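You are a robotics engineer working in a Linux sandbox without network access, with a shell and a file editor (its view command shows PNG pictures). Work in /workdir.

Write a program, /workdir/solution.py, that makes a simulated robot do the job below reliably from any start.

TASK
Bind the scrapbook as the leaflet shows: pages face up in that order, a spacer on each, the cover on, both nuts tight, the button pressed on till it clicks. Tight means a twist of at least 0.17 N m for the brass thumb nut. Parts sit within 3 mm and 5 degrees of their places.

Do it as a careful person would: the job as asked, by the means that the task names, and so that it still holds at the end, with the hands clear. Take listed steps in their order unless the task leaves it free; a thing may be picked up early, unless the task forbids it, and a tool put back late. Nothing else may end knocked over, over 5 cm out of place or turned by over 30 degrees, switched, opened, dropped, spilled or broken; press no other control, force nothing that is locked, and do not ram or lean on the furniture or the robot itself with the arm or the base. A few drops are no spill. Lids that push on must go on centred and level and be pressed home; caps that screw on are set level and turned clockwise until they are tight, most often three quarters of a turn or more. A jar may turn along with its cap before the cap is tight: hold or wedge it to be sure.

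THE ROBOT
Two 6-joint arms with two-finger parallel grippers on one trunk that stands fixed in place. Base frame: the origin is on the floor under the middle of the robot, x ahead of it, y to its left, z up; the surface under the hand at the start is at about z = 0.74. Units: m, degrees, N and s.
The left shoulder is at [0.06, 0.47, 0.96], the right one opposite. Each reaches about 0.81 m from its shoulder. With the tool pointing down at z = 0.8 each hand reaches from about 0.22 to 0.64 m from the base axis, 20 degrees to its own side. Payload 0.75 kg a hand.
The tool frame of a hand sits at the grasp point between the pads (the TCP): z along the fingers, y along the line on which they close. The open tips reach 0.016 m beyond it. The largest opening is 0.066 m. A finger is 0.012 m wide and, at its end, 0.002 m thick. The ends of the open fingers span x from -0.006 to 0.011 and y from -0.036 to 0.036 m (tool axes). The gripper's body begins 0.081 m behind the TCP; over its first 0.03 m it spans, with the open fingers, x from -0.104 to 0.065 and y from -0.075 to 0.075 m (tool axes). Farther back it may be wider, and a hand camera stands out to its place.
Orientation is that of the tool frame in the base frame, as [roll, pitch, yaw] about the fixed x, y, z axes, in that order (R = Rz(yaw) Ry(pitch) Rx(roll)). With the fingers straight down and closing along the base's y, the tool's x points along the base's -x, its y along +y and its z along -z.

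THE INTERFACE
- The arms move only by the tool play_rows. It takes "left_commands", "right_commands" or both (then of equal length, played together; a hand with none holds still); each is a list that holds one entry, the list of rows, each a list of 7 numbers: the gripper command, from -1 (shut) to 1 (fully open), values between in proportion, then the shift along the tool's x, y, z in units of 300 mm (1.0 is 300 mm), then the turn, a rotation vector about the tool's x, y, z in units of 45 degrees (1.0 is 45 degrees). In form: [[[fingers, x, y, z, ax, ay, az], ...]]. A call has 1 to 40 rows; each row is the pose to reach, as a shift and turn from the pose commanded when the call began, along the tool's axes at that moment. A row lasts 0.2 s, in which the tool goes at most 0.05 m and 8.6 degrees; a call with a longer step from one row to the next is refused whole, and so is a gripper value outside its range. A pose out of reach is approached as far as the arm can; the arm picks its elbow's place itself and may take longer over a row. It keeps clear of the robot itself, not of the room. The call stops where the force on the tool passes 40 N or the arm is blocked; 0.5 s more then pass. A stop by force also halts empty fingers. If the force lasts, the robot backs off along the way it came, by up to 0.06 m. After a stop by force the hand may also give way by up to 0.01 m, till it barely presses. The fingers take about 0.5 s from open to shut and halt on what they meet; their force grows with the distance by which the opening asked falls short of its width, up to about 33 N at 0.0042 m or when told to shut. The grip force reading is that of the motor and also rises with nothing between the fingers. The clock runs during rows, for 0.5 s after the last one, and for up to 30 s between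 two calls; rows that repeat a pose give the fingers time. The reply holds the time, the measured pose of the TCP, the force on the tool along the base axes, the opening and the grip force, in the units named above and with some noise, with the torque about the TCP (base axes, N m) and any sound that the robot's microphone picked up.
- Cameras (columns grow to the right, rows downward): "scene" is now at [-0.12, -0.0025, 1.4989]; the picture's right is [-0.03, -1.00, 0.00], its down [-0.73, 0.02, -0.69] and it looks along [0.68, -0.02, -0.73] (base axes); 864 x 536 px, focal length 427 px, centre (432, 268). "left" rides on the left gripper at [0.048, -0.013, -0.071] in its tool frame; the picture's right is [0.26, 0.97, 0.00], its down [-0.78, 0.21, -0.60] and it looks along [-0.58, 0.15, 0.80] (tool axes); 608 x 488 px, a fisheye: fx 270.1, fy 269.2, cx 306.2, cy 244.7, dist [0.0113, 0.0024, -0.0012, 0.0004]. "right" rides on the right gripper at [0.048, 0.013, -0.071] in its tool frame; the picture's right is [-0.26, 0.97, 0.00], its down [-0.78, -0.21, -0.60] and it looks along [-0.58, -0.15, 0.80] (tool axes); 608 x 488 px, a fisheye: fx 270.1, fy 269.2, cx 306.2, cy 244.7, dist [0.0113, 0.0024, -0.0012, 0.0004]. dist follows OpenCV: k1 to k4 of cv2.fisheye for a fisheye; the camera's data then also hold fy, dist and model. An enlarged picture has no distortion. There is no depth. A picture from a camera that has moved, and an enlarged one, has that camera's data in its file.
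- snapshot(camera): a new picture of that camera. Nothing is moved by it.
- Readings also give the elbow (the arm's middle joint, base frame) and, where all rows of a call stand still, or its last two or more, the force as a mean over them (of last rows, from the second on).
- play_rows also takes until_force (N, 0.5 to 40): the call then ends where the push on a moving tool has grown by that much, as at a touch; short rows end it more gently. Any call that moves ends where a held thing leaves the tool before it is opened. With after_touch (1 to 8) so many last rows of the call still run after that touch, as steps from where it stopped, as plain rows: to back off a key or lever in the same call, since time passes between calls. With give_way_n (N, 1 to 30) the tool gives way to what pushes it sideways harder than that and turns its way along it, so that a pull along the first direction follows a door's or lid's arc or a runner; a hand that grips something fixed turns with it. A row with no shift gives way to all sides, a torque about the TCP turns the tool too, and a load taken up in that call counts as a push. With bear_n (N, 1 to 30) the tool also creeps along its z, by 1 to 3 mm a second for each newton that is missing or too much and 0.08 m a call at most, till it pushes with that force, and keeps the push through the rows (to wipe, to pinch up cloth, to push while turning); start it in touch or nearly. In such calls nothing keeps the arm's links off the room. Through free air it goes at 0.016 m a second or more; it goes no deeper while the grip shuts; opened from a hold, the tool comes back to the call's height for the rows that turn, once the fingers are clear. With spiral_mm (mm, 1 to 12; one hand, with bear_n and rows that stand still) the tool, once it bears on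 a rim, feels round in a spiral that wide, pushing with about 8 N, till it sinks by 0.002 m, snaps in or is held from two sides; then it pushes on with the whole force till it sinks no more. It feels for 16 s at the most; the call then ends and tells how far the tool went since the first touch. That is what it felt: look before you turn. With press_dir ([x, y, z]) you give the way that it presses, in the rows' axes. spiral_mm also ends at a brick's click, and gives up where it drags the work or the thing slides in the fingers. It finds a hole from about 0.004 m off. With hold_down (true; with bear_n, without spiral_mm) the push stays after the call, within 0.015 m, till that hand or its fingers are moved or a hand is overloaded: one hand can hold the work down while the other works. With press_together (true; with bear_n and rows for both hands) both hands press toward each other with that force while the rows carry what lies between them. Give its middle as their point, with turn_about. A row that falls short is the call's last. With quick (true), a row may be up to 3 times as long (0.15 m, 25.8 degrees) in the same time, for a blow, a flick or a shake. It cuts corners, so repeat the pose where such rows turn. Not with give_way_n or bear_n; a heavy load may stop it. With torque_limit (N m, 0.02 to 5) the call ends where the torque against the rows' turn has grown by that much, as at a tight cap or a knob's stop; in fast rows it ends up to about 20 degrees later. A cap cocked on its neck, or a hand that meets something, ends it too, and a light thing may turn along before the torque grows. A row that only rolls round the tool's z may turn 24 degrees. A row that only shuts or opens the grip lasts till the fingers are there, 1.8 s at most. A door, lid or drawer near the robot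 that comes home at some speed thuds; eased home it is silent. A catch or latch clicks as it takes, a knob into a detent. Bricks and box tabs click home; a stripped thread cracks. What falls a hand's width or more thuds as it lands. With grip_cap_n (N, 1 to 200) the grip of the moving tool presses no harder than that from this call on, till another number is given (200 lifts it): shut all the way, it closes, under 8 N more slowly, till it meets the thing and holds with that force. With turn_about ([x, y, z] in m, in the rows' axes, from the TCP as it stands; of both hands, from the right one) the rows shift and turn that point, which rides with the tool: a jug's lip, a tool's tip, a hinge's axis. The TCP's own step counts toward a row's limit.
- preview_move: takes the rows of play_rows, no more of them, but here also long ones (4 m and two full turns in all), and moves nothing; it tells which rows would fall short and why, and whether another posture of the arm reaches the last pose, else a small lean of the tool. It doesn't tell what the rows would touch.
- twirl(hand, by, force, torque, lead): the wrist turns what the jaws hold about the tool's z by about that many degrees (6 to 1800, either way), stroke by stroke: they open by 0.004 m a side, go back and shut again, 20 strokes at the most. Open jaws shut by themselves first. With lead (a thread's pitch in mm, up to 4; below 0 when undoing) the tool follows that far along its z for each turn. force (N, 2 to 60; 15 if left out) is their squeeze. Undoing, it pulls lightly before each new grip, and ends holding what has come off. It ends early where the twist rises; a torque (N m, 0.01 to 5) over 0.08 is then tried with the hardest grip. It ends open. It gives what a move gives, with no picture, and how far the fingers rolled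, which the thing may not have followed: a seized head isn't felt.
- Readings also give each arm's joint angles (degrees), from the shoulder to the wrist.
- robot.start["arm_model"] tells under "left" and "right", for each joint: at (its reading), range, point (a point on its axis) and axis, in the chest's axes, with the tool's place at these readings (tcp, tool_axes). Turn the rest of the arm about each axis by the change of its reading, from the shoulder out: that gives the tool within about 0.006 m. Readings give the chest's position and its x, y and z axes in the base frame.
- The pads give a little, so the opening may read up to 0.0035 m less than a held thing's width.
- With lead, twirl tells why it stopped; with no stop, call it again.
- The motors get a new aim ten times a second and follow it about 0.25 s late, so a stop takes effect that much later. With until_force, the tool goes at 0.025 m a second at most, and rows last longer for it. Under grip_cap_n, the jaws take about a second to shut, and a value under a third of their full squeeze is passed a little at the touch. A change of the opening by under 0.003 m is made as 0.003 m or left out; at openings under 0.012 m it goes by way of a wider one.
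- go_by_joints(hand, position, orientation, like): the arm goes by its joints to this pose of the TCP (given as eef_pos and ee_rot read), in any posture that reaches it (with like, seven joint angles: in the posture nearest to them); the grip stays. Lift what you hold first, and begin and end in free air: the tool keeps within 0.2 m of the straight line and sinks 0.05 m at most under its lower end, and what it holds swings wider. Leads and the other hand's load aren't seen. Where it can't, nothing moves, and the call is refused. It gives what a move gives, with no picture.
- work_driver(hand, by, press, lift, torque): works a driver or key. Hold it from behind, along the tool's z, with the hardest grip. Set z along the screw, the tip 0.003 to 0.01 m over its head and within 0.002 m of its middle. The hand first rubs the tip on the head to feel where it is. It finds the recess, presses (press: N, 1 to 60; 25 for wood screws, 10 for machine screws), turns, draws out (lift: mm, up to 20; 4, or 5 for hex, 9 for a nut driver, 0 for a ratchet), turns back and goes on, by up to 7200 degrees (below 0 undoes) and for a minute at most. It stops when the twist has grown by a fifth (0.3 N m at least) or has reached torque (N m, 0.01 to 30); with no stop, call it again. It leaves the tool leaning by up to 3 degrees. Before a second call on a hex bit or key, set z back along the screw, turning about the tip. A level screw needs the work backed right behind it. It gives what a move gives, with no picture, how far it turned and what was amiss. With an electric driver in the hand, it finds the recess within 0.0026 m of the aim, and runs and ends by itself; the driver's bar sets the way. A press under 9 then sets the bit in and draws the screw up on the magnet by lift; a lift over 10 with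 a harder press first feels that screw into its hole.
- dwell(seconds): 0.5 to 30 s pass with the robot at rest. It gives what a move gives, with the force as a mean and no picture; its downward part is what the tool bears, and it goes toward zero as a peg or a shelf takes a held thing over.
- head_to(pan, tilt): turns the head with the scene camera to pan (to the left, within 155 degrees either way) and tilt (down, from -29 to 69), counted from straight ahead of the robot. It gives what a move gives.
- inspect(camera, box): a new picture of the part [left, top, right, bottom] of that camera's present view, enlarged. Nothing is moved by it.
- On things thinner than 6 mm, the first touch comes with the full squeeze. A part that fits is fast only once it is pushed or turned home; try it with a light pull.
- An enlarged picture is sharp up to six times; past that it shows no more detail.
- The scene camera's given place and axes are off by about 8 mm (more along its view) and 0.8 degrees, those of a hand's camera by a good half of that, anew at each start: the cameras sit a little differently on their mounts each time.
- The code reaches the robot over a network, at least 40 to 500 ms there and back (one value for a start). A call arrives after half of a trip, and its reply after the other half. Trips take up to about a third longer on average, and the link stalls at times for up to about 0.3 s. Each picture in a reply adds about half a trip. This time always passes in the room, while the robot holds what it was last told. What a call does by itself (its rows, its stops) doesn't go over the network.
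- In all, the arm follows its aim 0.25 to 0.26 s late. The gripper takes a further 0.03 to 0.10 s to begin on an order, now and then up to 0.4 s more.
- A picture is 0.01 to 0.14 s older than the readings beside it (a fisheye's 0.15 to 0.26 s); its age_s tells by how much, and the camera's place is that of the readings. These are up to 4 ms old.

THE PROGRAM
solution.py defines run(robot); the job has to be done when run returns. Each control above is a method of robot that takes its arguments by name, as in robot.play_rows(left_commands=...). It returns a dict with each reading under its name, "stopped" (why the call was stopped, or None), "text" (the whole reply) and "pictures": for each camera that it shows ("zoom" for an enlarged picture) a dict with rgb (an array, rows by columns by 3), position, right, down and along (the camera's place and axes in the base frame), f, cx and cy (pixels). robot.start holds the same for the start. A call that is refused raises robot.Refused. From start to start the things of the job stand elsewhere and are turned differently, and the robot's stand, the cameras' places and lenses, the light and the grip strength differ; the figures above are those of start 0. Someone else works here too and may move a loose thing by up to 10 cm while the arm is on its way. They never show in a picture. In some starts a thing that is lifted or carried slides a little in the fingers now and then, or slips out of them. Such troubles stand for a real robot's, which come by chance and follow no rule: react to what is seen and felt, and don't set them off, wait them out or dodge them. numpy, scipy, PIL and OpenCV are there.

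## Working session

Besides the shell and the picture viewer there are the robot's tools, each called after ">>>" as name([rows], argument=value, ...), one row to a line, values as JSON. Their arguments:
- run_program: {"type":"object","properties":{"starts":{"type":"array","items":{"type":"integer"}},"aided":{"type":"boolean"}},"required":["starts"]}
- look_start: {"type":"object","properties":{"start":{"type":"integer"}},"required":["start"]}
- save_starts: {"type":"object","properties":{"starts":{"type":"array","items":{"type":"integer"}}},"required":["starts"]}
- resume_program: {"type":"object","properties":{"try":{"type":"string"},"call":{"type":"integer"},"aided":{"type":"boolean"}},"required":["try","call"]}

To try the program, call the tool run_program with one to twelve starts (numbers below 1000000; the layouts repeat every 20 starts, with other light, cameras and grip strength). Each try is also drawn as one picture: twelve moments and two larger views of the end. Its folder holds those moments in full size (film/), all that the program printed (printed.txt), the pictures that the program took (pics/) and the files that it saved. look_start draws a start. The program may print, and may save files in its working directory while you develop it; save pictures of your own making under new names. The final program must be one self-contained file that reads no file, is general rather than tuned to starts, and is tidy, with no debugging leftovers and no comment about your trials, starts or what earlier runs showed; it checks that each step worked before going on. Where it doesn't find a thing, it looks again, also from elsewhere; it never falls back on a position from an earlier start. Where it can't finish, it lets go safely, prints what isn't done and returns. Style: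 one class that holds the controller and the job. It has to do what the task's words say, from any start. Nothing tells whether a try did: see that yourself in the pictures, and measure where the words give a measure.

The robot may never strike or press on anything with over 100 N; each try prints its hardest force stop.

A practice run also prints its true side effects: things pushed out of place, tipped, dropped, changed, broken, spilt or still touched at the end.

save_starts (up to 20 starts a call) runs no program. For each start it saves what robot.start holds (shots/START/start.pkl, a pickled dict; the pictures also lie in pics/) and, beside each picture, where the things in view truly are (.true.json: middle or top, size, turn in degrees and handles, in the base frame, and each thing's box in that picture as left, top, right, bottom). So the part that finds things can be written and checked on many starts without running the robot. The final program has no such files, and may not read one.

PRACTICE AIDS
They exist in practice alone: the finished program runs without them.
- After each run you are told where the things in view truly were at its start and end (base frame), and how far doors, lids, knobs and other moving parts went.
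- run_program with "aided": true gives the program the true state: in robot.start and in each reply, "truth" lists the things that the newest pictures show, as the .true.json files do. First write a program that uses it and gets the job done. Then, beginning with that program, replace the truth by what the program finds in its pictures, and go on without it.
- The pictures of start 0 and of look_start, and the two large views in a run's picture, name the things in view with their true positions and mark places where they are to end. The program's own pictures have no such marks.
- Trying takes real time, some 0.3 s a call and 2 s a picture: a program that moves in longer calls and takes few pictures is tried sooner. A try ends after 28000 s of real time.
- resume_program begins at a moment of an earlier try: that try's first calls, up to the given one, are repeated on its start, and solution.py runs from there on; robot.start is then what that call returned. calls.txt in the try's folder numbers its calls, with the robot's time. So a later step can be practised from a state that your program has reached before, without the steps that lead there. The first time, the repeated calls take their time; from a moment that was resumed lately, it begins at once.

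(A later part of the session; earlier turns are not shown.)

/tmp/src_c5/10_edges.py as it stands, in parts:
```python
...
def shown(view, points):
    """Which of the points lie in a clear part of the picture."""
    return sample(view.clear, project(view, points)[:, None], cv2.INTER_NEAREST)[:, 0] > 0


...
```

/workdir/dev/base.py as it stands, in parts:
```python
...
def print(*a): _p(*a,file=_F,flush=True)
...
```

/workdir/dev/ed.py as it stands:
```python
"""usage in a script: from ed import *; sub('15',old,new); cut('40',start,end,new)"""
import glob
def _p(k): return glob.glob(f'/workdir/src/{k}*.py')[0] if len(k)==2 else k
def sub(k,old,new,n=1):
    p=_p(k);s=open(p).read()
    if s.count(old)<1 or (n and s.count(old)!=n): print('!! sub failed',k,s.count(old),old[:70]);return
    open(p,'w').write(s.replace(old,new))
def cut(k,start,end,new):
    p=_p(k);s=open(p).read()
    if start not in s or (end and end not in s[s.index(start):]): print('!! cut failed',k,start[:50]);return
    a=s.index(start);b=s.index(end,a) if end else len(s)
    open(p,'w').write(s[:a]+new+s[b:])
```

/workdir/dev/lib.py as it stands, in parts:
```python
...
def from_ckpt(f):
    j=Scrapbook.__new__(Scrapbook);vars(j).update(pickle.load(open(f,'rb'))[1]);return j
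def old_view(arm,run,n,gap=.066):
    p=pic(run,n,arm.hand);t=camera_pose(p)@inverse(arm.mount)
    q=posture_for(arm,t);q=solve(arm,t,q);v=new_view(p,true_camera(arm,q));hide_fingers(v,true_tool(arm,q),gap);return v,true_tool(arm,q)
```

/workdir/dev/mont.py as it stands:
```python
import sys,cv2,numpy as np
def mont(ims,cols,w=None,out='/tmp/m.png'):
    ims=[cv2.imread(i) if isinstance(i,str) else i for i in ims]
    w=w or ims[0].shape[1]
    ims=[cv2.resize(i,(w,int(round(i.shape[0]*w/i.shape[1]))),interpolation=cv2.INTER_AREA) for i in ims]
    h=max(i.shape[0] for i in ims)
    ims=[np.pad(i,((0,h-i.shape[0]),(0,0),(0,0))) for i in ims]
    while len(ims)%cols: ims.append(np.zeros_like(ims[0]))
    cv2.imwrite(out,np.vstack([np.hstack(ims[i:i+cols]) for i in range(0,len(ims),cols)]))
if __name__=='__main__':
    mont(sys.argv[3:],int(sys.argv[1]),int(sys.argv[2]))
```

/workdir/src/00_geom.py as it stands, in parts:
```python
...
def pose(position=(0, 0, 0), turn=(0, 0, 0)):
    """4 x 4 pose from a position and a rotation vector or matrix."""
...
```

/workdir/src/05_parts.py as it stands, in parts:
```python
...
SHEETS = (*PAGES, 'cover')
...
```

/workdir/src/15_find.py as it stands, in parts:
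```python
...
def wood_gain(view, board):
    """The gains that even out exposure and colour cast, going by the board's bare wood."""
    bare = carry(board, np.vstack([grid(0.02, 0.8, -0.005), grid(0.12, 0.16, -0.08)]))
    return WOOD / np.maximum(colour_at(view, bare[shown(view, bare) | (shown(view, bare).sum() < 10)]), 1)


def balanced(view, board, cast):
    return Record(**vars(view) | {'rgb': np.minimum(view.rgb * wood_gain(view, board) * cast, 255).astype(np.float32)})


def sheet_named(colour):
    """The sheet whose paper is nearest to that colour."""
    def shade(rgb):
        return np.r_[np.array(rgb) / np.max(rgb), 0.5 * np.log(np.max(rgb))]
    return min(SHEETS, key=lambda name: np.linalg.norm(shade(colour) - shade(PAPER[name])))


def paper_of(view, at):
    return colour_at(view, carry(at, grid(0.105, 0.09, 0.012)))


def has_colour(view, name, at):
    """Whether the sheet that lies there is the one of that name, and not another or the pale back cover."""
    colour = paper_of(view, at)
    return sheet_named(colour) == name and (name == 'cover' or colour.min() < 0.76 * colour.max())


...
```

```bash
cd /workdir; cat src/05_parts.py src/15_find.py; cat dev/lib.py dev/hooks.py dev/f2.py dev/mk.py; ls runs/034_start61/pics | head -80 | tr '\n' ' '
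```

```text
# ---------------------------------------------------------------- the robot and the kit

TIP = 0.016
# Slices of a finger: height over the tip, back and front (tool x), thickness.
FINGER = [(0.0, -0.001, 0.009, 0.002), (0.040, -0.006, 0.018, 0.018), (0.050, -0.007, 0.021, 0.042),
          (0.080, -0.012, 0.026, 0.048)]
# Edges are sought in brightness and two colour differences; weaker ones than FAINT count little.
CONTRAST = np.array([[0.35, 0.9, 0.0], [0.45, -0.9, 0.7], [0.2, 0.0, -0.7]], np.float32)
FAINT = 4.0

# Heights are counted from the project board, whose top is set to BOARD_TOP.
BOARD_TOP = 0.751
BOARD = (0.30, 0.86, 0.011)
TABLE_TOP = BOARD_TOP - BOARD[2]
SHEET = (0.140, 0.100, 0.003)
SPACER = (0.100, 0.020, 0.008)
NUT = (0.024, 0.013)
KNURL = 0.009
BUTTON = (0.026, 0.010)
RISER = 0.007
# In a sheet's frame, x runs from the spine to the fore edge and the origin is in the middle of its face.
SPINE = -0.060
HOLE_OFFSET = 0.030
POST_TOP = 0.071
RELIEF = 0.008
LABEL = (0.052, 0.032, 0.010, 0.016)
STUD = (0.010, -0.026, 0.007)

# Tints: hue, its tolerance, range of saturation, range of brightness.
TINTS = {'green': (120, 35, (0.35, 1), (30, 255)), 'red': (358, 9, (0.6, 1), (50, 255)),
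         'blue': (225, 25, (0.45, 1), (30, 255)), 'yellow': (47, 8, (0.65, 1), (70, 255)),
         'pink': (341, 17, (0.3, 0.75), (70, 255)), 'cover': (0, 180, (0, 0.6), (0, 70)),
         'board': (36, 14, (0.25, 0.7), (70, 255)), 'spacer': (28, 12, (0.35, 0.95), (20, 255)),
         'nut': (39, 9, (0.66, 1), (70, 255)), 'button': (16, 9, (0.72, 1), (90, 255))}
WOOD = np.array([183.0, 154.0, 112.0])
CASTS = [(1, 1, 1), (0.96, 1, 1.09), (1.04, 1, 0.92), (1, 0.94, 1), (1, 1.06, 1)]
PAPER = {'green': (75, 142, 61), 'red': (195, 68, 66), 'blue': (56, 83, 155), 'yellow': (213, 185, 66),
         'pink': (208, 133, 152), 'cover': (69, 63, 56)}
# On the leaflet: the colours of the pages, and where the steps that add a page are, as angles of sight.
INKS = {'green': (0.56, 0.93, 0.46), 'red': (0.95, 0.31, 0.29), 'blue': (0.43, 0.55, 0.94), 'yellow': (0.96, 0.76, 0.24)}
STEPS = np.array([(0, 0), (1, 0), (2, 0), (0, 1), (1, 1)]) * (0.117, 0.077)
PAGES = ('green', 'red', 'blue', 'yellow', 'pink')
SHEETS = (*PAGES, 'cover')
ROUND = ('nut', 'button')
# The point of each kind of part that has to meet the posts or the stud.
HOLES = dict.fromkeys(SHEETS, (SPINE, 0, 0)) | {'spacer': (0, 0, 0), 'nut': (0, 0, -NUT[1]), 'button': (0, 0, -BUTTON[1])}
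RESTING = dict.fromkeys(SHEETS, BOARD_TOP + RISER + SHEET[2]) | {'spacer': BOARD_TOP + SPACER[2] / 2}
NAMES = {name: name + ' page' for name in PAGES} | {name: name for name in ('cover', 'spacer', 'nut', 'button')}


def sheet_model():
    holes = [rim(0.0038, (SPINE, y, 0)) for y in (-HOLE_OFFSET, HOLE_OFFSET)]
    return np.vstack([prism(oblong(*SHEET[:2]), -SHEET[2], 0, 0.004), *holes])


def spacer_model():
    body = prism(oblong(*SPACER[:2]), -SPACER[2] / 2, SPACER[2] / 2, 0.003, foot=False)
    return np.vstack([body, placed(body, pose(turn=(np.pi, 0, 0))), SPACER_HOLES])


def round_model(radius, height, face, chamfer):
    """A round part with a flat face of that radius on top."""
    return np.vstack([rim(face, (0, 0, 0), 32), rim(radius, (0, 0, -height), 24, up=-1, outer=True),
                      rod(radius, 0, 0, -height, -chamfer, 0.003)])


def board_model():
    """The board's outline, in which the short ends count as much as the long sides."""
    outline = prism(oblong(*BOARD[:2]), -BOARD[2], 0, 0.004)
    return outline[(np.abs(outline[:, 3]) > 0.5) | (np.arange(len(outline)) % 3 == 0)]


def posts_model(bare_from):
    """The posts above that height, in the back cover's frame."""
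    return np.vstack([rod(0.003, SPINE, y, bare_from, POST_TOP - 0.003, 0.0015) for y in (-HOLE_OFFSET, HOLE_OFFSET)])


SPACER_HOLES = np.vstack([rim(0.00375, (x, 0, up * SPACER[2] / 2), up=up)
                          for x in (-HOLE_OFFSET, HOLE_OFFSET) for up in (-1, 1)])
MODELS = dict.fromkeys(PAGES, sheet_model()) | {
    'cover': np.vstack([sheet_model(), prism(oblong(*LABEL), 0, RELIEF, 0.003)]), 'spacer': spacer_model(),
    'nut': np.vstack([round_model(0.0117, KNURL, 0.0111, 0.001), rim(0.0033, (0, 0, 0))]),
    'button': np.vstack([round_model(0.013, BUTTON[1], 0.0118, 0.0012), rim(0.013, (0, 0, -0.0012), 32, outer=True)]),
    'stud': round_model(0.003, STUD[2], 0.002, 0.002), 'board': board_model()}


# ---------------------------------------------------------------- finding things in the scene picture

AREA = ((0.15, 0.78), (-0.66, 0.70))
PLAN_HEIGHT = 0.76


def spread_of(level, height, tilt, yaw):
    return np.array([level * MM, level * MM, height * MM, tilt * DEG, tilt * DEG, yaw * DEG])


def plan_of(view, height):
    """The work area at that height as seen from above: a pixel to the millimetre, rows along x."""
    x, y = np.meshgrid(np.arange(*AREA[0], MM), np.arange(*AREA[1], MM), indexing='ij')
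    pixels = project(view, np.c_[x.ravel(), y.ravel(), np.full(x.size, height)])
    return sample(view.rgb, pixels.reshape(*x.shape, 2))


def patches(mask, least, most, close=0, trim=0):
    """Middle, yaw of the long side and elongation of each patch of a plan's mask with an area (mm2) in that range."""
    mask = cv2.morphologyEx(mask.astype(np.uint8), cv2.MORPH_CLOSE, disc(close))
    outlines = cv2.findContours(mask, cv2.RETR_LIST, cv2.CHAIN_APPROX_SIMPLE)[0]
    mask[:] = 0
    for outline in outlines:
        if least / 2 - 8 < -cv2.contourArea(outline, oriented=True) + 1 < 2 * most:
            cv2.drawContours(mask, [outline], 0, 1, -1)
    mask = cv2.morphologyEx(mask, cv2.MORPH_OPEN, disc(trim))
    found = []
    for contour in cv2.findContours(mask, cv2.RETR_EXTERNAL, cv2.CHAIN_APPROX_SIMPLE)[0]:
        (row, column), sides, angle = cv2.minAreaRect(contour[:, 0, ::-1].copy())
        if least <= cv2.contourArea(contour) + cv2.arcLength(contour, True) / 2 <= most:
            found.append(Record(middle=np.array([row * MM + AREA[0][0], column * MM + AREA[1][0]]),
                                yaw=(angle + 90 * (sides[1] > sides[0])) * DEG,
                                elongation=(max(sides) + 1) / (min(sides) + 1)))
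    return found


def tinted_patches(plan, name, least, most, close, trim):
    """The patches of that tint under the several limits that other light may call for, each once."""
    hue, spread, saturation, brightness = TINTS[name]
    found = []
    for ease in (1.0, 0.82, 1.15, 0.65):
        tint = hue, spread, (saturation[0] * ease, saturation[1]), (brightness[0], brightness[1] * ease ** 2)
        for patch in patches(tinted(plan, tint if name == 'cover' else (*tint[:3], brightness)), least, most, close, trim):
            if all(np.linalg.norm(patch.middle - other.middle) > 0.003 for other in found):
                found.append(patch)
    return found


def best_fit(view, model, guesses, spread, tries=40):
    fits = [fit(view, model, guess, spread, tries) for guess in guesses]
    return max(fits, key=lambda found: found.share, default=Record(share=0.0))


def distinct(fits, least, apart=0.015):
    """The poses of the fits with at least that share; of those at one place only the best."""
    kept = []
    for found in sorted(fits, key=lambda found: -found.share):
        if found.share > least and all(np.linalg.norm(found.at[:3, 3] - at[:3, 3]) > apart for at in kept):
            kept.append(found.at)
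    return kept


def find_board(view):
    """The board, sought as an oblong with much wood inside its outline and little just outside."""
    cell, middle = 0.004, np.array([55, 120])
    plan = cv2.resize(plan_of(view, BOARD_TOP), None, fx=MM / cell, fy=MM / cell, interpolation=cv2.INTER_AREA)
    hue, spread, saturation, brightness = TINTS['board']
    guesses = []
    for ease in (1.0, 1.3, 0.7):
        wood = tinted(plan, (hue, spread, (saturation[0] * ease, saturation[1]), brightness)).astype(np.float32)
        matches = []
        for yaw in np.arange(-12, 12.1, 1) * DEG:
            template = np.zeros(2 * middle + 1, np.float32)
            for margin, weight in ((0.05, -2), (0, 1)):
                corners = oblong(BOARD[0] + margin, BOARD[1] + margin) @ flat((0, 0, 0), yaw)[:2, :2].T / cell + middle
                cv2.fillConvexPoly(template, np.rint(16 * corners[:, ::-1]).astype(np.int32), weight, shift=4)
            score = cv2.matchTemplate(wood, template, cv2.TM_CCORR)
            place = (np.unravel_index(score.argmax(), score.shape) + middle + 0.4) * cell + np.array(AREA)[:, 0]
            matches.append((score.max(), flat((*place, BOARD_TOP), yaw)))
        guesses.append(max(matches, key=lambda match: match[0])[1])
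    found = best_fit(view, MODELS['board'], guesses, spread_of(12, 12, 0.8, 1.2), 100)
    lifted = [found.at @ pose((0, y, z)) for y in (-0.004, 0, 0.004) for z in (-0.007, 0, 0.007)]
    found = best_fit(view, MODELS['board'], lifted, spread_of(4, 5, 0.5, 0.3))
    return found.at if found.share > 0.6 else None


def colour_at(view, points):
    return np.median(sample(view.rgb, project(view, points)[:, None])[:, 0], axis=0)


def grid(length, width, x=0.0, count=12):
    return np.array([(x + u * length, v * width, 0) for u in np.linspace(-0.5, 0.5, count)
                     for v in np.linspace(-0.5, 0.5, count)])


def wood_gain(view, board):
    """The gains that even out exposure and colour cast, going by the board's bare wood."""
    bare = carry(board, np.vstack([grid(0.02, 0.8, -0.005), grid(0.12, 0.16, -0.08)]))
    return WOOD / np.maximum(colour_at(view, bare[shown(view, bare) | (shown(view, bare).sum() < 10)]), 1)


def balanced(view, board, cast):
    return Record(**vars(view) | {'rgb': np.minimum(view.rgb * wood_gain(view, board) * cast, 255).astype(np.float32)})


def sheet_named(colour):
    """The sheet whose paper is nearest to that colour."""
    def shade(rgb):
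        return np.r_[np.array(rgb) / np.max(rgb), 0.5 * np.log(np.max(rgb))]
    return min(SHEETS, key=lambda name: np.linalg.norm(shade(colour) - shade(PAPER[name])))


def paper_of(view, at):
    return colour_at(view, carry(at, grid(0.105, 0.09, 0.012)))


def has_colour(view, name, at):
    """Whether the sheet that lies there is the one of that name, and not another or the pale back cover."""
    colour = paper_of(view, at)
    return sheet_named(colour) == name and (name == 'cover' or colour.min() < 0.76 * colour.max())


def find_sheets(view, plan):
    height = BOARD_TOP + RISER + SHEET[2]
    fits = []
    for name, patch in [(name, patch) for name in SHEETS for patch in tinted_patches(plan, name, 7000, 20000, 3, 6)]:
        guesses = [flat((*patch.middle, height), patch.yaw + half) for half in (0, np.pi)]
        fits.append(best_fit(view, MODELS[name], guesses, spread_of(4, 2, 1.5, 3)))
        if fits[-1].share < 0.8:
            askew = best_fit(view, MODELS[name], guesses, spread_of(5, 7, 5, 3), 100)
            fits += [askew] * bool(askew.share > fits[-1].share + 0.08)
    found = {name: [] for name in SHEETS}
    for at in distinct(fits, 0.55, apart=0.05):
        found[sheet_named(paper_of(view, at))].append(at)
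    return found


def holes_in(plan):
    """Middles of the small round spots of a plan that are much darker than what lies round them."""
    bright = cv2.GaussianBlur(plan.max(axis=2), (0, 0), 0.8)
    around = cv2.morphologyEx(bright, cv2.MORPH_CLOSE, disc(7))
    found = []
    for darkness in (0.3, 0.45, 0.6):
        for patch in patches(bright < darkness * around, 8, 110):
            if patch.elongation < 2.2 and all(np.linalg.norm(patch.middle - other) > 0.004 for other in found):
                found.append(patch.middle)
    return found


def tint_share(view, points, name):
    return tinted(sample(view.rgb, project(view, points)[:, None]), TINTS[name]).mean()


def moved_to_height(view, point, height):
    """The point at that height on the line of sight through the given one."""
    eye = view.frame[:3, 3]
    return eye + (point - eye) * (height - eye[2]) / (point[2] - eye[2])


def over(frame, size, point, margin=0.0):
    """Whether the point lies over or under the oblong of that size, widened by the margin."""
    return (np.abs(carry(inverse(frame), point)[..., :2]) < np.array(size[:2]) / 2 + margin).all(axis=-1)


def spacer_between(view, holes, height, rise, roll):
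    """The spacer whose holes are seen there, if they are about that high, one by rise above the other; else None."""
    one, other = (moved_to_height(view, hole, height + up * rise / 2) for hole, up in zip(holes, (1, -1)))
    span = one - other
    face = flat((one + other) / 2, np.arctan2(span[1], span[0])) @ pose(turn=(0, -rise / 0.06, 0)) @ pose(turn=(roll, 0, 0))
    if abs(np.linalg.norm(span) - 2 * HOLE_OFFSET) > 0.005 or face[:3, 2] @ (view.frame[:3, 3] - face[:3, 3]) < 0.2:
        return None
    return face @ pose((0, 0, -SPACER[2] / 2))


def find_spacers(view, holes, board):
    """The spacers, found by their pairs of holes: flat, tipped over the board's edge, rolled or on edge."""
    fits = []
    for pair in [(one, other) for index, one in enumerate(holes) for other in holes[:index]]:
        strip = pair[0] + np.linspace(0.15, 0.85, 15)[:, None] * (pair[1] - pair[0])
        if abs(np.linalg.norm(pair[0] - pair[1]) - 2 * HOLE_OFFSET) > 0.016 or tint_share(view, strip, 'spacer') < 0.7:
            continue
        level = (BOARD_TOP if over(board, BOARD, strip[7]) else TABLE_TOP) + SPACER[2]
        ways = [(level, 0, 0, spread_of(1.5, 0.3, 1, 2))]
        ways += [(BOARD_TOP + 0.006, rise, 0, spread_of(2, 2, 4, 2)) for rise in (-0.01, 0.01)]
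        ways += [(BOARD_TOP + 0.002, 0, roll * DEG, spread_of(2, 2, 8, 2)) for roll in (0, 35, -35, 90, -90)]
        found = Record(share=0.0)
        for height, rise, roll, spread in ways:
            guess = spacer_between(view, pair, height, rise, roll)
            if guess is not None and found.share < 0.9:
                other = fit(view, MODELS['spacer'], guess, spread)
                found = other if other.share > found.share + 0.04 else found
        if found.share > 0 and fit(view, SPACER_HOLES, found.at, spread_of(0.3, 0.3, 0.1, 0.1)).share > 0.5:
            fits.append(found)
    return distinct(fits, 0.6)


def find_round(view, plan, holes, name):
    """The nuts, which must show a hole, or the button."""
    height = (NUT if name == 'nut' else BUTTON)[1]
    fits = []
    for patch in tinted_patches(plan, name, 300, 1200, 1, 4):
        middle = np.r_[patch.middle, PLAN_HEIGHT]
        if patch.elongation < 1.7 and (name == 'button' or any(np.linalg.norm(middle - hole) < 0.01 for hole in holes)):
            guess = pose(moved_to_height(view, middle, BOARD_TOP + height / 2) + (0, 0, height / 2))
            fits.append(fit(view, MODELS[name], guess, spread_of(3, 0.5, 1, 0)))
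    return distinct(fits, 0.55)


def find_parts(view, board):
    """For each kind of part, the poses of those that lie about."""
    plan = plan_of(view, PLAN_HEIGHT)
    parts = find_sheets(view, plan)
    holes = [np.r_[hole, PLAN_HEIGHT] for hole in holes_in(plan)]
    holes = [hole for hole in holes if not any(over(at, SHEET, hole) for name in SHEETS for at in parts[name])]
    parts |= {name: find_round(view, plan, holes, name) for name in ('nut', 'button')}
    holes = [hole for hole in holes if not any(over(at, (NUT[0], NUT[0]), hole) for at in parts['nut'])]
    return parts | {'spacer': find_spacers(view, holes, board)}
import glob,pickle,sys,time
sys.path.insert(0,'/workdir/dev')
exec(compile(''.join(open(f).read() for f in sorted(glob.glob('/workdir/src/*.py'))),'src','exec'))
from mont import mont
np.set_printoptions(precision=2,suppress=True,linewidth=170)
def draw(view,items,scale=1,box=None,mask=False):
    im=np.ascontiguousarray(view.rgb[...,::-1].astype(np.uint8))
    if mask: im[view.clear==0]=im[view.clear==0]//2+np.array([90,0,0],np.uint8)
    x0,y0=0,0
    if box is not None: x0,y0=max(0,int(box[0])),max(0,int(box[1]));im=im[y0:int(box[3]),x0:int(box[2])]
    im=cv2.resize(im,None,fx=scale,fy=scale,interpolation=cv2.INTER_CUBIC)
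    for m,at in items:
        p,n=visible_edges(view,m,at)
        if len(p)==0: continue
        for u in (project(view,carry(at,p))-(x0,y0)+.5)*scale-.5: cv2.circle(im,tuple(np.rint(u*16).astype(int).tolist()),14,(255,255,0),-1,cv2.LINE_AA,4)
    return im
def truth_of(tr,name): return [t for t in tr if name in t['name']]
def mosaic(pics):
    f=pics[0]['f'];ox=[-p['cx'] for p in pics];oy=[-p['cy'] for p in pics];x0,y0=min(ox),min(oy)
    W=int(max(o-x0+p['rgb'].shape[1] for o,p in zip(ox,pics)))+1;H=int(max(o-y0+p['rgb'].shape[0] for o,p in zip(oy,pics)))+1
    c=np.zeros((H,W,3),np.uint8)
    for p,a,b in zip(pics,ox,oy):
        a,b=round(a-x0),round(b-y0);c[b:b+p['rgb'].shape[0],a:a+p['rgb'].shape[1]]=p['rgb']
    return new_view(dict(pics[0],cx=-x0,cy=-y0),camera_pose(pics[0]),c)
import json
def pic(run,n,cam='zoom'):
    d=json.load(open(f'{run}/pics/{n:03d}_{cam}.json'));d['rgb']=cv2.imread(f'{run}/pics/{n:03d}_{cam}.png')[...,::-1];return d
def from_ckpt(f):
    j=Scrapbook.__new__(Scrapbook);vars(j).update(pickle.load(open(f,'rb'))[1]);return j
def old_view(arm,run,n,gap=.066):
    p=pic(run,n,arm.hand);t=camera_pose(p)@inverse(arm.mount)
    q=posture_for(arm,t);q=solve(arm,t,q);v=new_view(p,true_camera(arm,q));hide_fingers(v,true_tool(arm,q),gap);return v,true_tool(arm,q)


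import pickle,base64,zlib,traceback,time
np.set_printoptions(precision=1,suppress=True,linewidth=200)
import json
OUT=open('out.txt','w');TRU=open('truth.txt','w')
def log(*a): print(*a,file=OUT,flush=True)
class Wrap:
    def __init__(s,r): s.r=r;s.start=r.start;s.Refused=r.Refused;s.n=0;s.truth=r.start.get('truth');s.t=0
    def __getattr__(s,k):
        f=getattr(s.r,k)
        def g(**kw):
            rep=f(**kw);s.n+=1;s.t=rep.get('t',s.t)
            if rep.get('truth'): s.truth=rep['truth'];print(json.dumps([s.n,s.t,s.truth]),file=TRU,flush=True)
            if rep.get('heard'): log('  HEARD',s.n,rep['heard'])
            if rep.get('stopped'): log('  STOP',s.n,k,rep['stopped'])
            return rep
        return g
def state_of(j): return {k:v for k,v in vars(j).items() if k not in('robot','reply')}
def save(j,name): pickle.dump((j.robot.n,state_of(j)),open(name+'.ckpt','wb'));log('checkpoint',name,j.robot.n,'t',j.robot.t)
def restore(j,text):
    n,st=pickle.loads(zlib.decompress(base64.b64decode(text)));vars(j).update(st);j.robot.n=n
    if j.scene is not None: j.scene.clear=np.ones((536,864),np.uint8)
def show(j,arm,tag=''):
    t=j.tool(arm);log(tag,arm.hand[0],'tool',t[:3,3]*1e3,'aim-read',(arm.aim[:3,3]-arm.read[:3,3])*1e3,'tilt',t[:2,2]/DEG,'F',arm.force,'gap %.1f'%(arm.gap*1e3))
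def resumed(robot,cls=None):
    cls=cls or Dev;j=cls.__new__(cls);j.robot=Wrap(robot);j.reply=robot.start;restore(j,STATE);return j
def drawn(view,items,scale=1):
    im=np.ascontiguousarray(view.rgb[...,::-1].astype(np.uint8));im[view.clear==0]=im[view.clear==0]*.75+np.array([40,0,0])
    for m,at in items:
        p,n=visible_edges(view,m,at)
        if len(p):
            for u in project(view,carry(at,p)): cv2.circle(im,tuple(np.rint(u*16).astype(int).tolist()),10,(255,255,0),-1,cv2.LINE_AA,4)
    return im
class Dev(Scrapbook):
    def attempt(j,*stages):
        try:
            for st in stages: st()
        except Exception as e: j.faults.append(str(e));log('EXC',j.robot.n,traceback.format_exc()[-700:] if type(e) is not Unfinished else e)
    def mark(j,name): save(j,name);log('wall',time.strftime('%H:%M:%S',time.gmtime()))
    def stack_up(j,k): Scrapbook.stack_up(j,k);j.mark('s%02d'%round(j.stack*1e3))
    def calibrate_arms(j):
        j.mark('begin');Scrapbook.calibrate_arms(j)
        for a in j.arms.values(): log('calib',a.hand,'%.2f'%getattr(a,'residue',-1),len(a.sightings),a.errors[:6]/DEG,a.errors[6:9]*1e3,a.errors[12:15]*1e3)
        j.mark('cal')
    def gather(j): Scrapbook.gather(j);j.mark('gathered')
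    def locate_book(j): Scrapbook.locate_book(j);j.mark('book')
    def screw_on(j): Scrapbook.screw_on(j);j.mark('nuts')
    def press_button(j): Scrapbook.press_button(j);j.mark('button')
    def trace(j,tag,*a):
        n=j.robot.n
        if tag=='survey':
            cv2.imwrite('d%03d_survey.jpg'%n,drawn(a[0],[(MODELS['board'],j.board)]+[(MODELS[k],at) for k,v in j.parts.items() for at in v]))
            log(n,'survey t %.0f'%j.robot.t,j.board[:2,3]*1e3,'%.1f'%(yaw_of(j.board)/DEG),''.join(k[:2]+str(len(v))+' ' for k,v in j.parts.items()))
        elif tag in('sight','held','posts','SLID'):
            view,kind,at,f=a;m=MODELS[kind] if isinstance(kind,str) else kind;name=kind if isinstance(kind,str) else ''
            cv2.imwrite('d%03d_%s%s.jpg'%(n,tag,name),drawn(view,[(m,f.at)]),[cv2.IMWRITE_JPEG_QUALITY,92])
            pickle.dump((dict(frame=view.frame,clear=view.clear,focal=view.focal,centre=view.centre,dist=view.dist),m,at),open('d%03d_%s%s.pkl'%(n,tag,name),'wb')) if KEEP else None
            log(n,' ',tag,name,'sh %.2f n %d'%(f.share,f.count),'at',f.at[:3,3]*1e3,'d',(f.at[:3,3]-at[:3,3])*1e3,twist_of(pose(turn=f.at[:3,:3]@at[:3,:3].T))[3:]/DEG)
        elif isinstance(a[0],Record):
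            arm=a[0];sh,tu=j.miss(arm,a[1],a[2] if len(a)>2 else (0,0,0))
            log(n,' ',tag,arm.hand[0],'miss',sh*1e3,tu/DEG,'' if tag not in('push','draw') else (arm.aim[:3,3]-arm.read[:3,3])*1e3,'F',arm.force.round(),'gap %.1f D %.0f'%(arm.gap*1e3,stretch(arm,j.tool(arm))*1e3))
        else: log(n,' ',tag,*a)
KEEP=False
def run(robot):
    j=Dev(Wrap(robot));j.bind();j.mark('end');log(j.faults)
import sys,glob,pickle,zlib,base64
from types import SimpleNamespace
s=''.join(open(f).read() for f in sorted(glob.glob('/workdir/src/*.py')))
if len(sys.argv)>1:
    s+=open('/workdir/dev/hooks.py').read()
    st=None
    if len(sys.argv)>2:
        n,d=pickle.load(open(sys.argv[2],'rb'))
        if d.get('scene') is not None: d['scene'].rgb=d['scene'].colour=d['scene'].clear=None
        st=base64.b64encode(zlib.compress(pickle.dumps((n,d)))).decode();print('resume at call',n)
    s+='STATE=%r\n'%st+open(sys.argv[1]).read()
open('/workdir/solution.py','w').write(s);compile(s,'s','exec')
000_left.json 000_left.png 000_right.json 000_right.png 000_scene.json 000_scene.png 003_scene.json 003_scene.png 004_zoom.json 004_zoom.png 005_zoom.json 005_zoom.png 006_zoom.json 006_zoom.png 007_zoom.json 007_zoom.png 010_left.json 010_left.png 012_left.json 012_left.png 015_left.json 015_left.png 017_left.json 017_left.png 020_left.json 020_left.png 022_left.json 022_left.png 025_left.json 025_left.png 027_left.json 027_left.png 030_left.json 030_left.png 034_right.json 034_right.png 036_right.json 036_right.png 039_right.json 039_right.png 041_right.json 041_right.png 044_right.json 044_right.png 046_right.json 046_right.png 049_right.json 049_right.png 051_right.json 051_right.png 054_right.json 054_right.png 062_right.json 062_right.png 073_right.json 073_right.png 090_left.json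 090_left.png 100_left.json 100_left.png 133_zoom.json 133_zoom.png 134_zoom.json 134_zoom.png 135_zoom.json 135_zoom.png 155_zoom.json 155_zoom.png 156_zoom.json 156_zoom.png 157_zoom.json 157_zoom.png 159_left.json 159_left.png 161_left.json 161_left.png 163_left.json 163_left.png 166_left.json 166_left.png 
```

```bash
cd /workdir; for r in 61 60 77 69 75 65; do echo == $r; grep -E "sight (green)" runs/034_start$r/out.txt | tail -4; ls runs/034_start$r/pics | grep left.png | tr '\n' ' ' | tail -c 700; echo; done; head -20 runs/034_start61/calls.txt
```

```text
== 61
155   sight green sh 0.83 n 126 at [503.5 149.8 754.1] d [ 0.1  0.1 -3.9] [-0.4  0.4  0.1]
157   sight green sh 0.88 n 149 at [503.  150.5 756.1] d [-0.4  0.8 -1.9] [0.2 1.3 0.1]
159   sight green sh 0.83 n 126 at [503.4 150.  754.1] d [ 0.1  0.3 -4. ] [-0.3  0.4  0.1]
161   sight green sh 0.89 n 151 at [503.5 149.8 756. ] d [ 0.2  0.1 -2.1] [0.3 1.1 0.1]
000_left.png 010_left.png 012_left.png 015_left.png 017_left.png 020_left.png 022_left.png 025_left.png 027_left.png 030_left.png 090_left.png 100_left.png 159_left.png 161_left.png 163_left.png 166_left.png 168_left.png 173_left.png 184_left.png 187_left.png 189_left.png 191_left.png 196_left.png 205_left.png 213_left.png 219_left.png 229_left.png 
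== 60
353   sight green sh 0.99 n 131 at [516.6 491.6 761.4] d [-0.3 -0.1  0. ] [-0.1  0.   0.1]
385   sight green sh 0.91 n 134 at [505.  149.5 758.6] d [ 0.2 -0.4  0.6] [-0.1  0.3 -0.4]
000_left.png 009_left.png 011_left.png 014_left.png 016_left.png 020_left.png 023_left.png 026_left.png 028_left.png 031_left.png 391_left.png 393_left.png 395_left.png 397_left.png 399_left.png 403_left.png 412_left.png 420_left.png 427_left.png 437_left.png 441_left.png 449_left.png 456_left.png 461_left.png 476_left.png 
== 77
127   sight green sh 1.00 n 133 at [522.9 502.  761.3] d [-0.5  0.1 -0.3] [ 0.  0. -0.]
154   sight green sh 0.95 n 140 at [512.7 157.8 758. ] d [-0.1  0.2  0.1] [-0.3 -0.2  0.1]
000_left.png 010_left.png 012_left.png 015_left.png 017_left.png 020_left.png 023_left.png 026_left.png 028_left.png 031_left.png 066_left.png 072_left.png 082_left.png 143_left.png 145_left.png 148_left.png 150_left.png 152_left.png 158_left.png 167_left.png 171_left.png 177_left.png 187_left.png 192_left.png 201_left.png 204_left.png 210_left.png 221_left.png 
== 69
103   sight green sh 0.98 n 129 at [537.3 483.1 761.2] d [-0.9 -0.1 -0.7] [0.1 0.  0. ]
131   sight green sh 0.94 n 138 at [513.5 153.7 758.5] d [ 0.8 -0.9  0.5] [-0.2  0.6  0.1]
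000_left.png 011_left.png 013_left.png 016_left.png 018_left.png 022_left.png 024_left.png 028_left.png 030_left.png 033_left.png 118_left.png 120_left.png 122_left.png 124_left.png 127_left.png 131_left.png 140_left.png 146_left.png 153_left.png 163_left.png 169_left.png 178_left.png 189_left.png 195_left.png 205_left.png 
== 75
120   sight green sh 0.98 n 129 at [525.3 491.9 761.7] d [-0.2 -0.1 -0.2] [ 0.1  0.1 -0.1]
148   sight green sh 0.91 n 136 at [513.4 155.3 758.3] d [-1.2  1.1  0.2] [-0.6  0.1 -0.2]
000_left.png 010_left.png 012_left.png 015_left.png 018_left.png 021_left.png 024_left.png 027_left.png 029_left.png 032_left.png 137_left.png 139_left.png 141_left.png 143_left.png 145_left.png 150_left.png 159_left.png 165_left.png 171_left.png 181_left.png 187_left.png 194_left.png 200_left.png 207_left.png 217_left.png 
== 65
186   sight green sh 0.95 n 124 at [510.  495.6 761.2] d [-0.3  0.2 -0.4] [-0.1  0.  -0.1]
213   sight green sh 0.95 n 142 at [497.6 151.5 757.9] d [-0.6 -0.1  0.2] [-0.1  0.  -0.5]
000_left.png 010_left.png 012_left.png 015_left.png 018_left.png 021_left.png 024_left.png 027_left.png 029_left.png 032_left.png 095_left.png 105_left.png 148_left.png 157_left.png 211_left.png 213_left.png 215_left.png 217_left.png 220_left.png 224_left.png 233_left.png 237_left.png 242_left.png 253_left.png 259_left.png 268_left.png 272_left.png 279_left.png 288_left.png 
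1 3.4 s play_rows
2 4.5 s head_to
3 4.6 s snapshot
4 4.8 s inspect
5 4.9 s inspect
6 5.0 s inspect
7 6.7 s inspect
8 10.3 s play_rows
9 10.3 s snapshot
10 12.9 s play_rows
11 13.0 s snapshot
12 15.7 s play_rows
13 15.8 s snapshot
14 20.0 s play_rows
15 20.1 s snapshot
16 24.6 s play_rows
17 24.6 s snapshot
18 29.1 s play_rows
19 29.1 s snapshot
20 34.4 s play_rows
```

```bash
cd /workdir; cat >> dev/lib.py <<'E'
def pic_no(run,n):
    """picture number of the snapshot/inspect call n"""
    import os,re
    calls=[l.split() for l in open(run+'/calls.txt') if re.match(r'\d+ ',l)]
    shots=[int(c[0]) for c in calls if c[3] in('snapshot','inspect')]
    files=sorted({int(f.split('_')[0]) for f in os.listdir(run+'/pics')}-{0})
    return dict(zip(shots,files)).get(n),len(shots),len(files)
E
cat > /tmp/t.py <<'E'
exec(open('dev/lib.py').read())
for R,ns in (('runs/034_start61',[155,157]),('runs/034_start60',[385]),('runs/034_start77',[154]),('runs/034_start69',[131]),('runs/034_start75',[148]),('runs/034_start65',[213])):
    print(R,[pic_no(R,n) for n in ns])
E
python3 /tmp/t.py; sed -n 150,160p runs/034_start61/calls.txt; cat runs/034_start61/pics/159_left.json
```

```text
runs/034_start61 [(184, 57, 57), (187, 57, 57)]
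runs/034_start60 [(437, 79, 79)]
runs/034_start77 [(187, 53, 53)]
runs/034_start69 [(163, 50, 50)]
runs/034_start75 [(181, 52, 52)]
runs/034_start65 [(253, 56, 56)]
150 273.4 s play_rows
151 274.6 s play_rows
152 276.6 s play_rows
153 280.2 s play_rows
154 282.0 s play_rows
155 282.1 s snapshot
156 284.0 s play_rows
157 284.1 s snapshot
158 286.0 s play_rows
159 286.1 s snapshot
160 287.9 s play_rows
{"position": [0.429, 0.1344, 0.93], "right": [-0.1826, 0.9829, -0.0221], "down": [0.6275, 0.1339, 0.767], "along": [0.7569, 0.1262, -0.6413], "f": 270.1, "cx": 306.2, "cy": 244.7, "fy": 269.2, "dist": [0.0113, 0.0024, -0.0012, 0.0004], "model": "fisheye", "age_s": 0.241}
```

```bash
cd /workdir; cat > /tmp/t.py <<'E'
exec(open('dev/lib.py').read())
for R,ns in (('runs/034_start61',[155,157]),('runs/034_start60',[385]),('runs/034_start77',[154]),('runs/034_start69',[131]),('runs/034_start75',[148]),('runs/034_start65',[213])):
    j=from_ckpt(R+'/book.ckpt')
    for n in ns:
        v,t=old_view(j.left,R,pic_no(R,n)[0]);b=balanced(v,j.board,1);at=j.book@pose((0,0,.004));c=paper_of(b,at);print(R,wood_gain(v,j.board),c,sheet_named(c),has_colour(b,'green',at))
    j=from_ckpt(R+'/cal.ckpt')
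    for n in (9,11,13):
        p=pic_no(R,n)[0]
        if p is None: continue
        try: v,t=old_view(j.left,R,p)
        except Exception as e: continue
        b=balanced(v,j.board,1)
        print('   ',n,wood_gain(v,j.board),[(k,paper_of(b,j.parts[k][0]).round(),has_colour(b,k,j.parts[k][0])) for k in SHEETS if shown(v,j.parts[k][0][None,:3,3]).all()])
E
python3 /tmp/t.py; timeout 500 python3 dev/v1.py 40 43 44 45 47 49 52 55 57 58
```

```text
runs/034_start61 [1.04 1.04 1.06] [217.06 194.27 159.64] pink False
runs/034_start61 [1.01 1.03 1.05] [226.78 206.45 171.17] pink False
    9 [0.95 0.97 1.  ] [('green', array([ 94., 159.,  72.], dtype=float32), np.True_), ('blue', array([ 67.,  94., 171.], dtype=float32), np.True_), ('pink', array([229., 140., 164.], dtype=float32), np.True_)]
    11 [0.95 0.97 0.99] [('green', array([ 95., 158.,  70.], dtype=float32), np.True_), ('blue', array([ 58.,  88., 163.], dtype=float32), np.True_), ('pink', array([213., 130., 150.], dtype=float32), np.True_)]
    13 [1.02 1.03 1.04] [('green', array([ 89., 152.,  67.], dtype=float32), np.True_), ('red', array([199.,  64.,  58.], dtype=float32), np.True_), ('blue', array([ 51.,  79., 149.], dtype=float32), np.True_)]
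runs/034_start60 [0.86 0.85 0.81] [ 78.97 134.    62.19] green True
runs/034_start77 [0.99 1.01 1.  ] [ 79.03 140.65  65.62] green True
    9 [1.04 1.1  1.12] [('green', array([ 91., 162.,  75.], dtype=float32), np.True_), ('red', array([208.,  66.,  65.], dtype=float32), np.True_), ('blue', array([ 68.,  94., 171.], dtype=float32), np.True_), ('pink', array([228., 143., 168.], dtype=float32), np.True_)]
    11 [0.95 0.98 1.  ] [('green', array([ 94., 157.,  71.], dtype=float32), np.True_), ('blue', array([ 56.,  84., 157.], dtype=float32), np.True_), ('pink', array([211., 129., 149.], dtype=float32), np.True_)]
    13 [0.95 0.97 0.98] [('green', array([ 84., 147.,  64.], dtype=float32), np.True_), ('red', array([202.,  69.,  65.], dtype=float32), np.True_), ('blue', array([ 53.,  78., 143.], dtype=float32), np.True_)]
runs/034_start69 [1.06 1.07 1.04] [ 98.69 163.81  70.59] green True
    9 [1.07 1.07 1.05] [('green', array([113., 183.,  81.], dtype=float32), np.True_), ('blue', array([ 71., 105., 188.], dtype=float32), np.True_), ('pink', array([219., 138., 155.], dtype=float32), np.True_)]
    11 [1.03 1.02 0.98] [('green', array([75., 87., 51.], dtype=float32), False), ('blue', array([ 59.,  89., 156.], dtype=float32), np.True_), ('pink', array([223., 135., 151.], dtype=float32), np.True_)]
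    13 [1.01 1.   0.96] [('green', array([104., 171.,  70.], dtype=float32), np.True_), ('red', array([213.,  69.,  62.], dtype=float32), np.True_), ('blue', array([ 51.,  79., 144.], dtype=float32), np.True_)]
runs/034_start75 [0.83 0.83 0.82] [ 74.89 124.37  61.36] green True
    9 [0.88 0.88 0.88] [('green', array([ 85., 146.,  64.], dtype=float32), np.True_), ('red', array([198.,  62.,  60.], dtype=float32), np.True_), ('blue', array([ 59.,  85., 153.], dtype=float32), np.True_), ('pink', array([213., 131., 150.], dtype=float32), np.True_)]
    11 [0.93 0.94 0.94] [('green', array([ 85., 146.,  64.], dtype=float32), np.True_), ('blue', array([ 53.,  73., 131.], dtype=float32), np.True_), ('pink', array([214., 131., 151.], dtype=float32), np.True_)]
    13 [1. 1. 1.] [('green', array([ 94., 162.,  73.], dtype=float32), np.True_), ('red', array([222.,  77.,  74.], dtype=float32), np.True_)]
runs/034_start65 [1.04 1.07 1.07] [ 78.53 137.4   66.42] green True
    9 [0.97 1.   0.99] [('green', array([ 85., 151.,  67.], dtype=float32), np.True_), ('red', array([199.,  61.,  60.], dtype=float32), np.True_), ('blue', array([ 59.,  84., 154.], dtype=float32), np.True_), ('yellow', array([222., 184.,  49.], dtype=float32), np.True_), ('pink', array([217., 131., 151.], dtype=float32), np.True_)]
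    11 [1.08 1.13 1.14] [('green', array([ 83., 152.,  68.], dtype=float32), np.True_), ('blue', array([ 49.,  74., 141.], dtype=float32), np.True_), ('pink', array([219., 131., 155.], dtype=float32), np.True_)]
    13 [1.1  1.13 1.12] [('green', array([ 92., 161.,  71.], dtype=float32), np.True_), ('red', array([222.,  67.,  65.], dtype=float32), np.True_)]
40   sheets mean [ 0.02  0.65  0.6  -0.17  0.36] max [0.77 1.15 1.61 0.32 0.49]   spacer 5 5 [-2.   1.2  3.4] 90 90;    nut 2 2    button 1 1   t 1.3
43   sheets mean [ 0.06  0.5   0.69 -0.08  0.27] max [0.79 0.93 1.84 0.38 0.41]   spacer 5 5    nut 2 2    button 1 1   t 1.5
44   sheets mean [-0.04  0.37  0.67 -0.07  0.31] max [0.93 0.92 1.8  0.3  0.39]   spacer 5 5    nut 2 2    button 1 1   t 1.3
45   sheets mean [ 0.24  0.54  0.29 -0.12  0.39] max [1.15 1.05 1.67 0.29 0.54]   spacer 5 5 [-0.5  0.5  0.6] 25 36;    nut 2 2    button 1 1   t 1.2
47   sheets mean [ 0.13  0.34  0.53 -0.05  0.34] max [0.69 0.86 1.57 0.29 0.48]   spacer 5 5    nut 2 2    button 1 1 [ 1.3  0.5 -0.8] 1 0;   t 1.3
49   sheets mean [-0.14  0.22  0.82 -0.08  0.29] max [0.93 0.94 1.77 0.45 0.44]   spacer 5 5    nut 2 2    button 1 1   t 1.5
52   sheets mean [-0.02  0.26  0.76 -0.06  0.29] max [0.7  0.7  1.71 0.28 0.41]   spacer 5 5    nut 2 2    button 1 1   t 1.3
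55   sheets mean [ 0.07  0.29  0.67 -0.08  0.28] max [0.89 0.95 1.82 0.29 0.46]   spacer 5 5 [-1.   0.3  1.4] 27 34;    nut 2 2    button 1 1   t 1.4
57   sheets mean [ 0.04  0.52  0.55 -0.14  0.31] max [1.27 1.09 2.13 0.27 0.4 ]   spacer 5 5 [ 3.7 -0.1 -4.7] 29 19;    nut 2 2    button 1 1   t 1.3
58   sheets mean [ 0.06  0.47  0.65 -0.09  0.32] max [0.87 1.08 1.9  0.31 0.42]   spacer 5 5    nut 2 2    button 1 1   t 1.4
```

```bash
cd /workdir; PYTHONPATH=dev python3 - <<'E'
from ed import *
sub('15','colour.min() < 0.76 * colour.max()','colour.min() < 0.69 * colour.max()')
E
python3 dev/mk.py dev/f2.py
```

```text
(no output)
```

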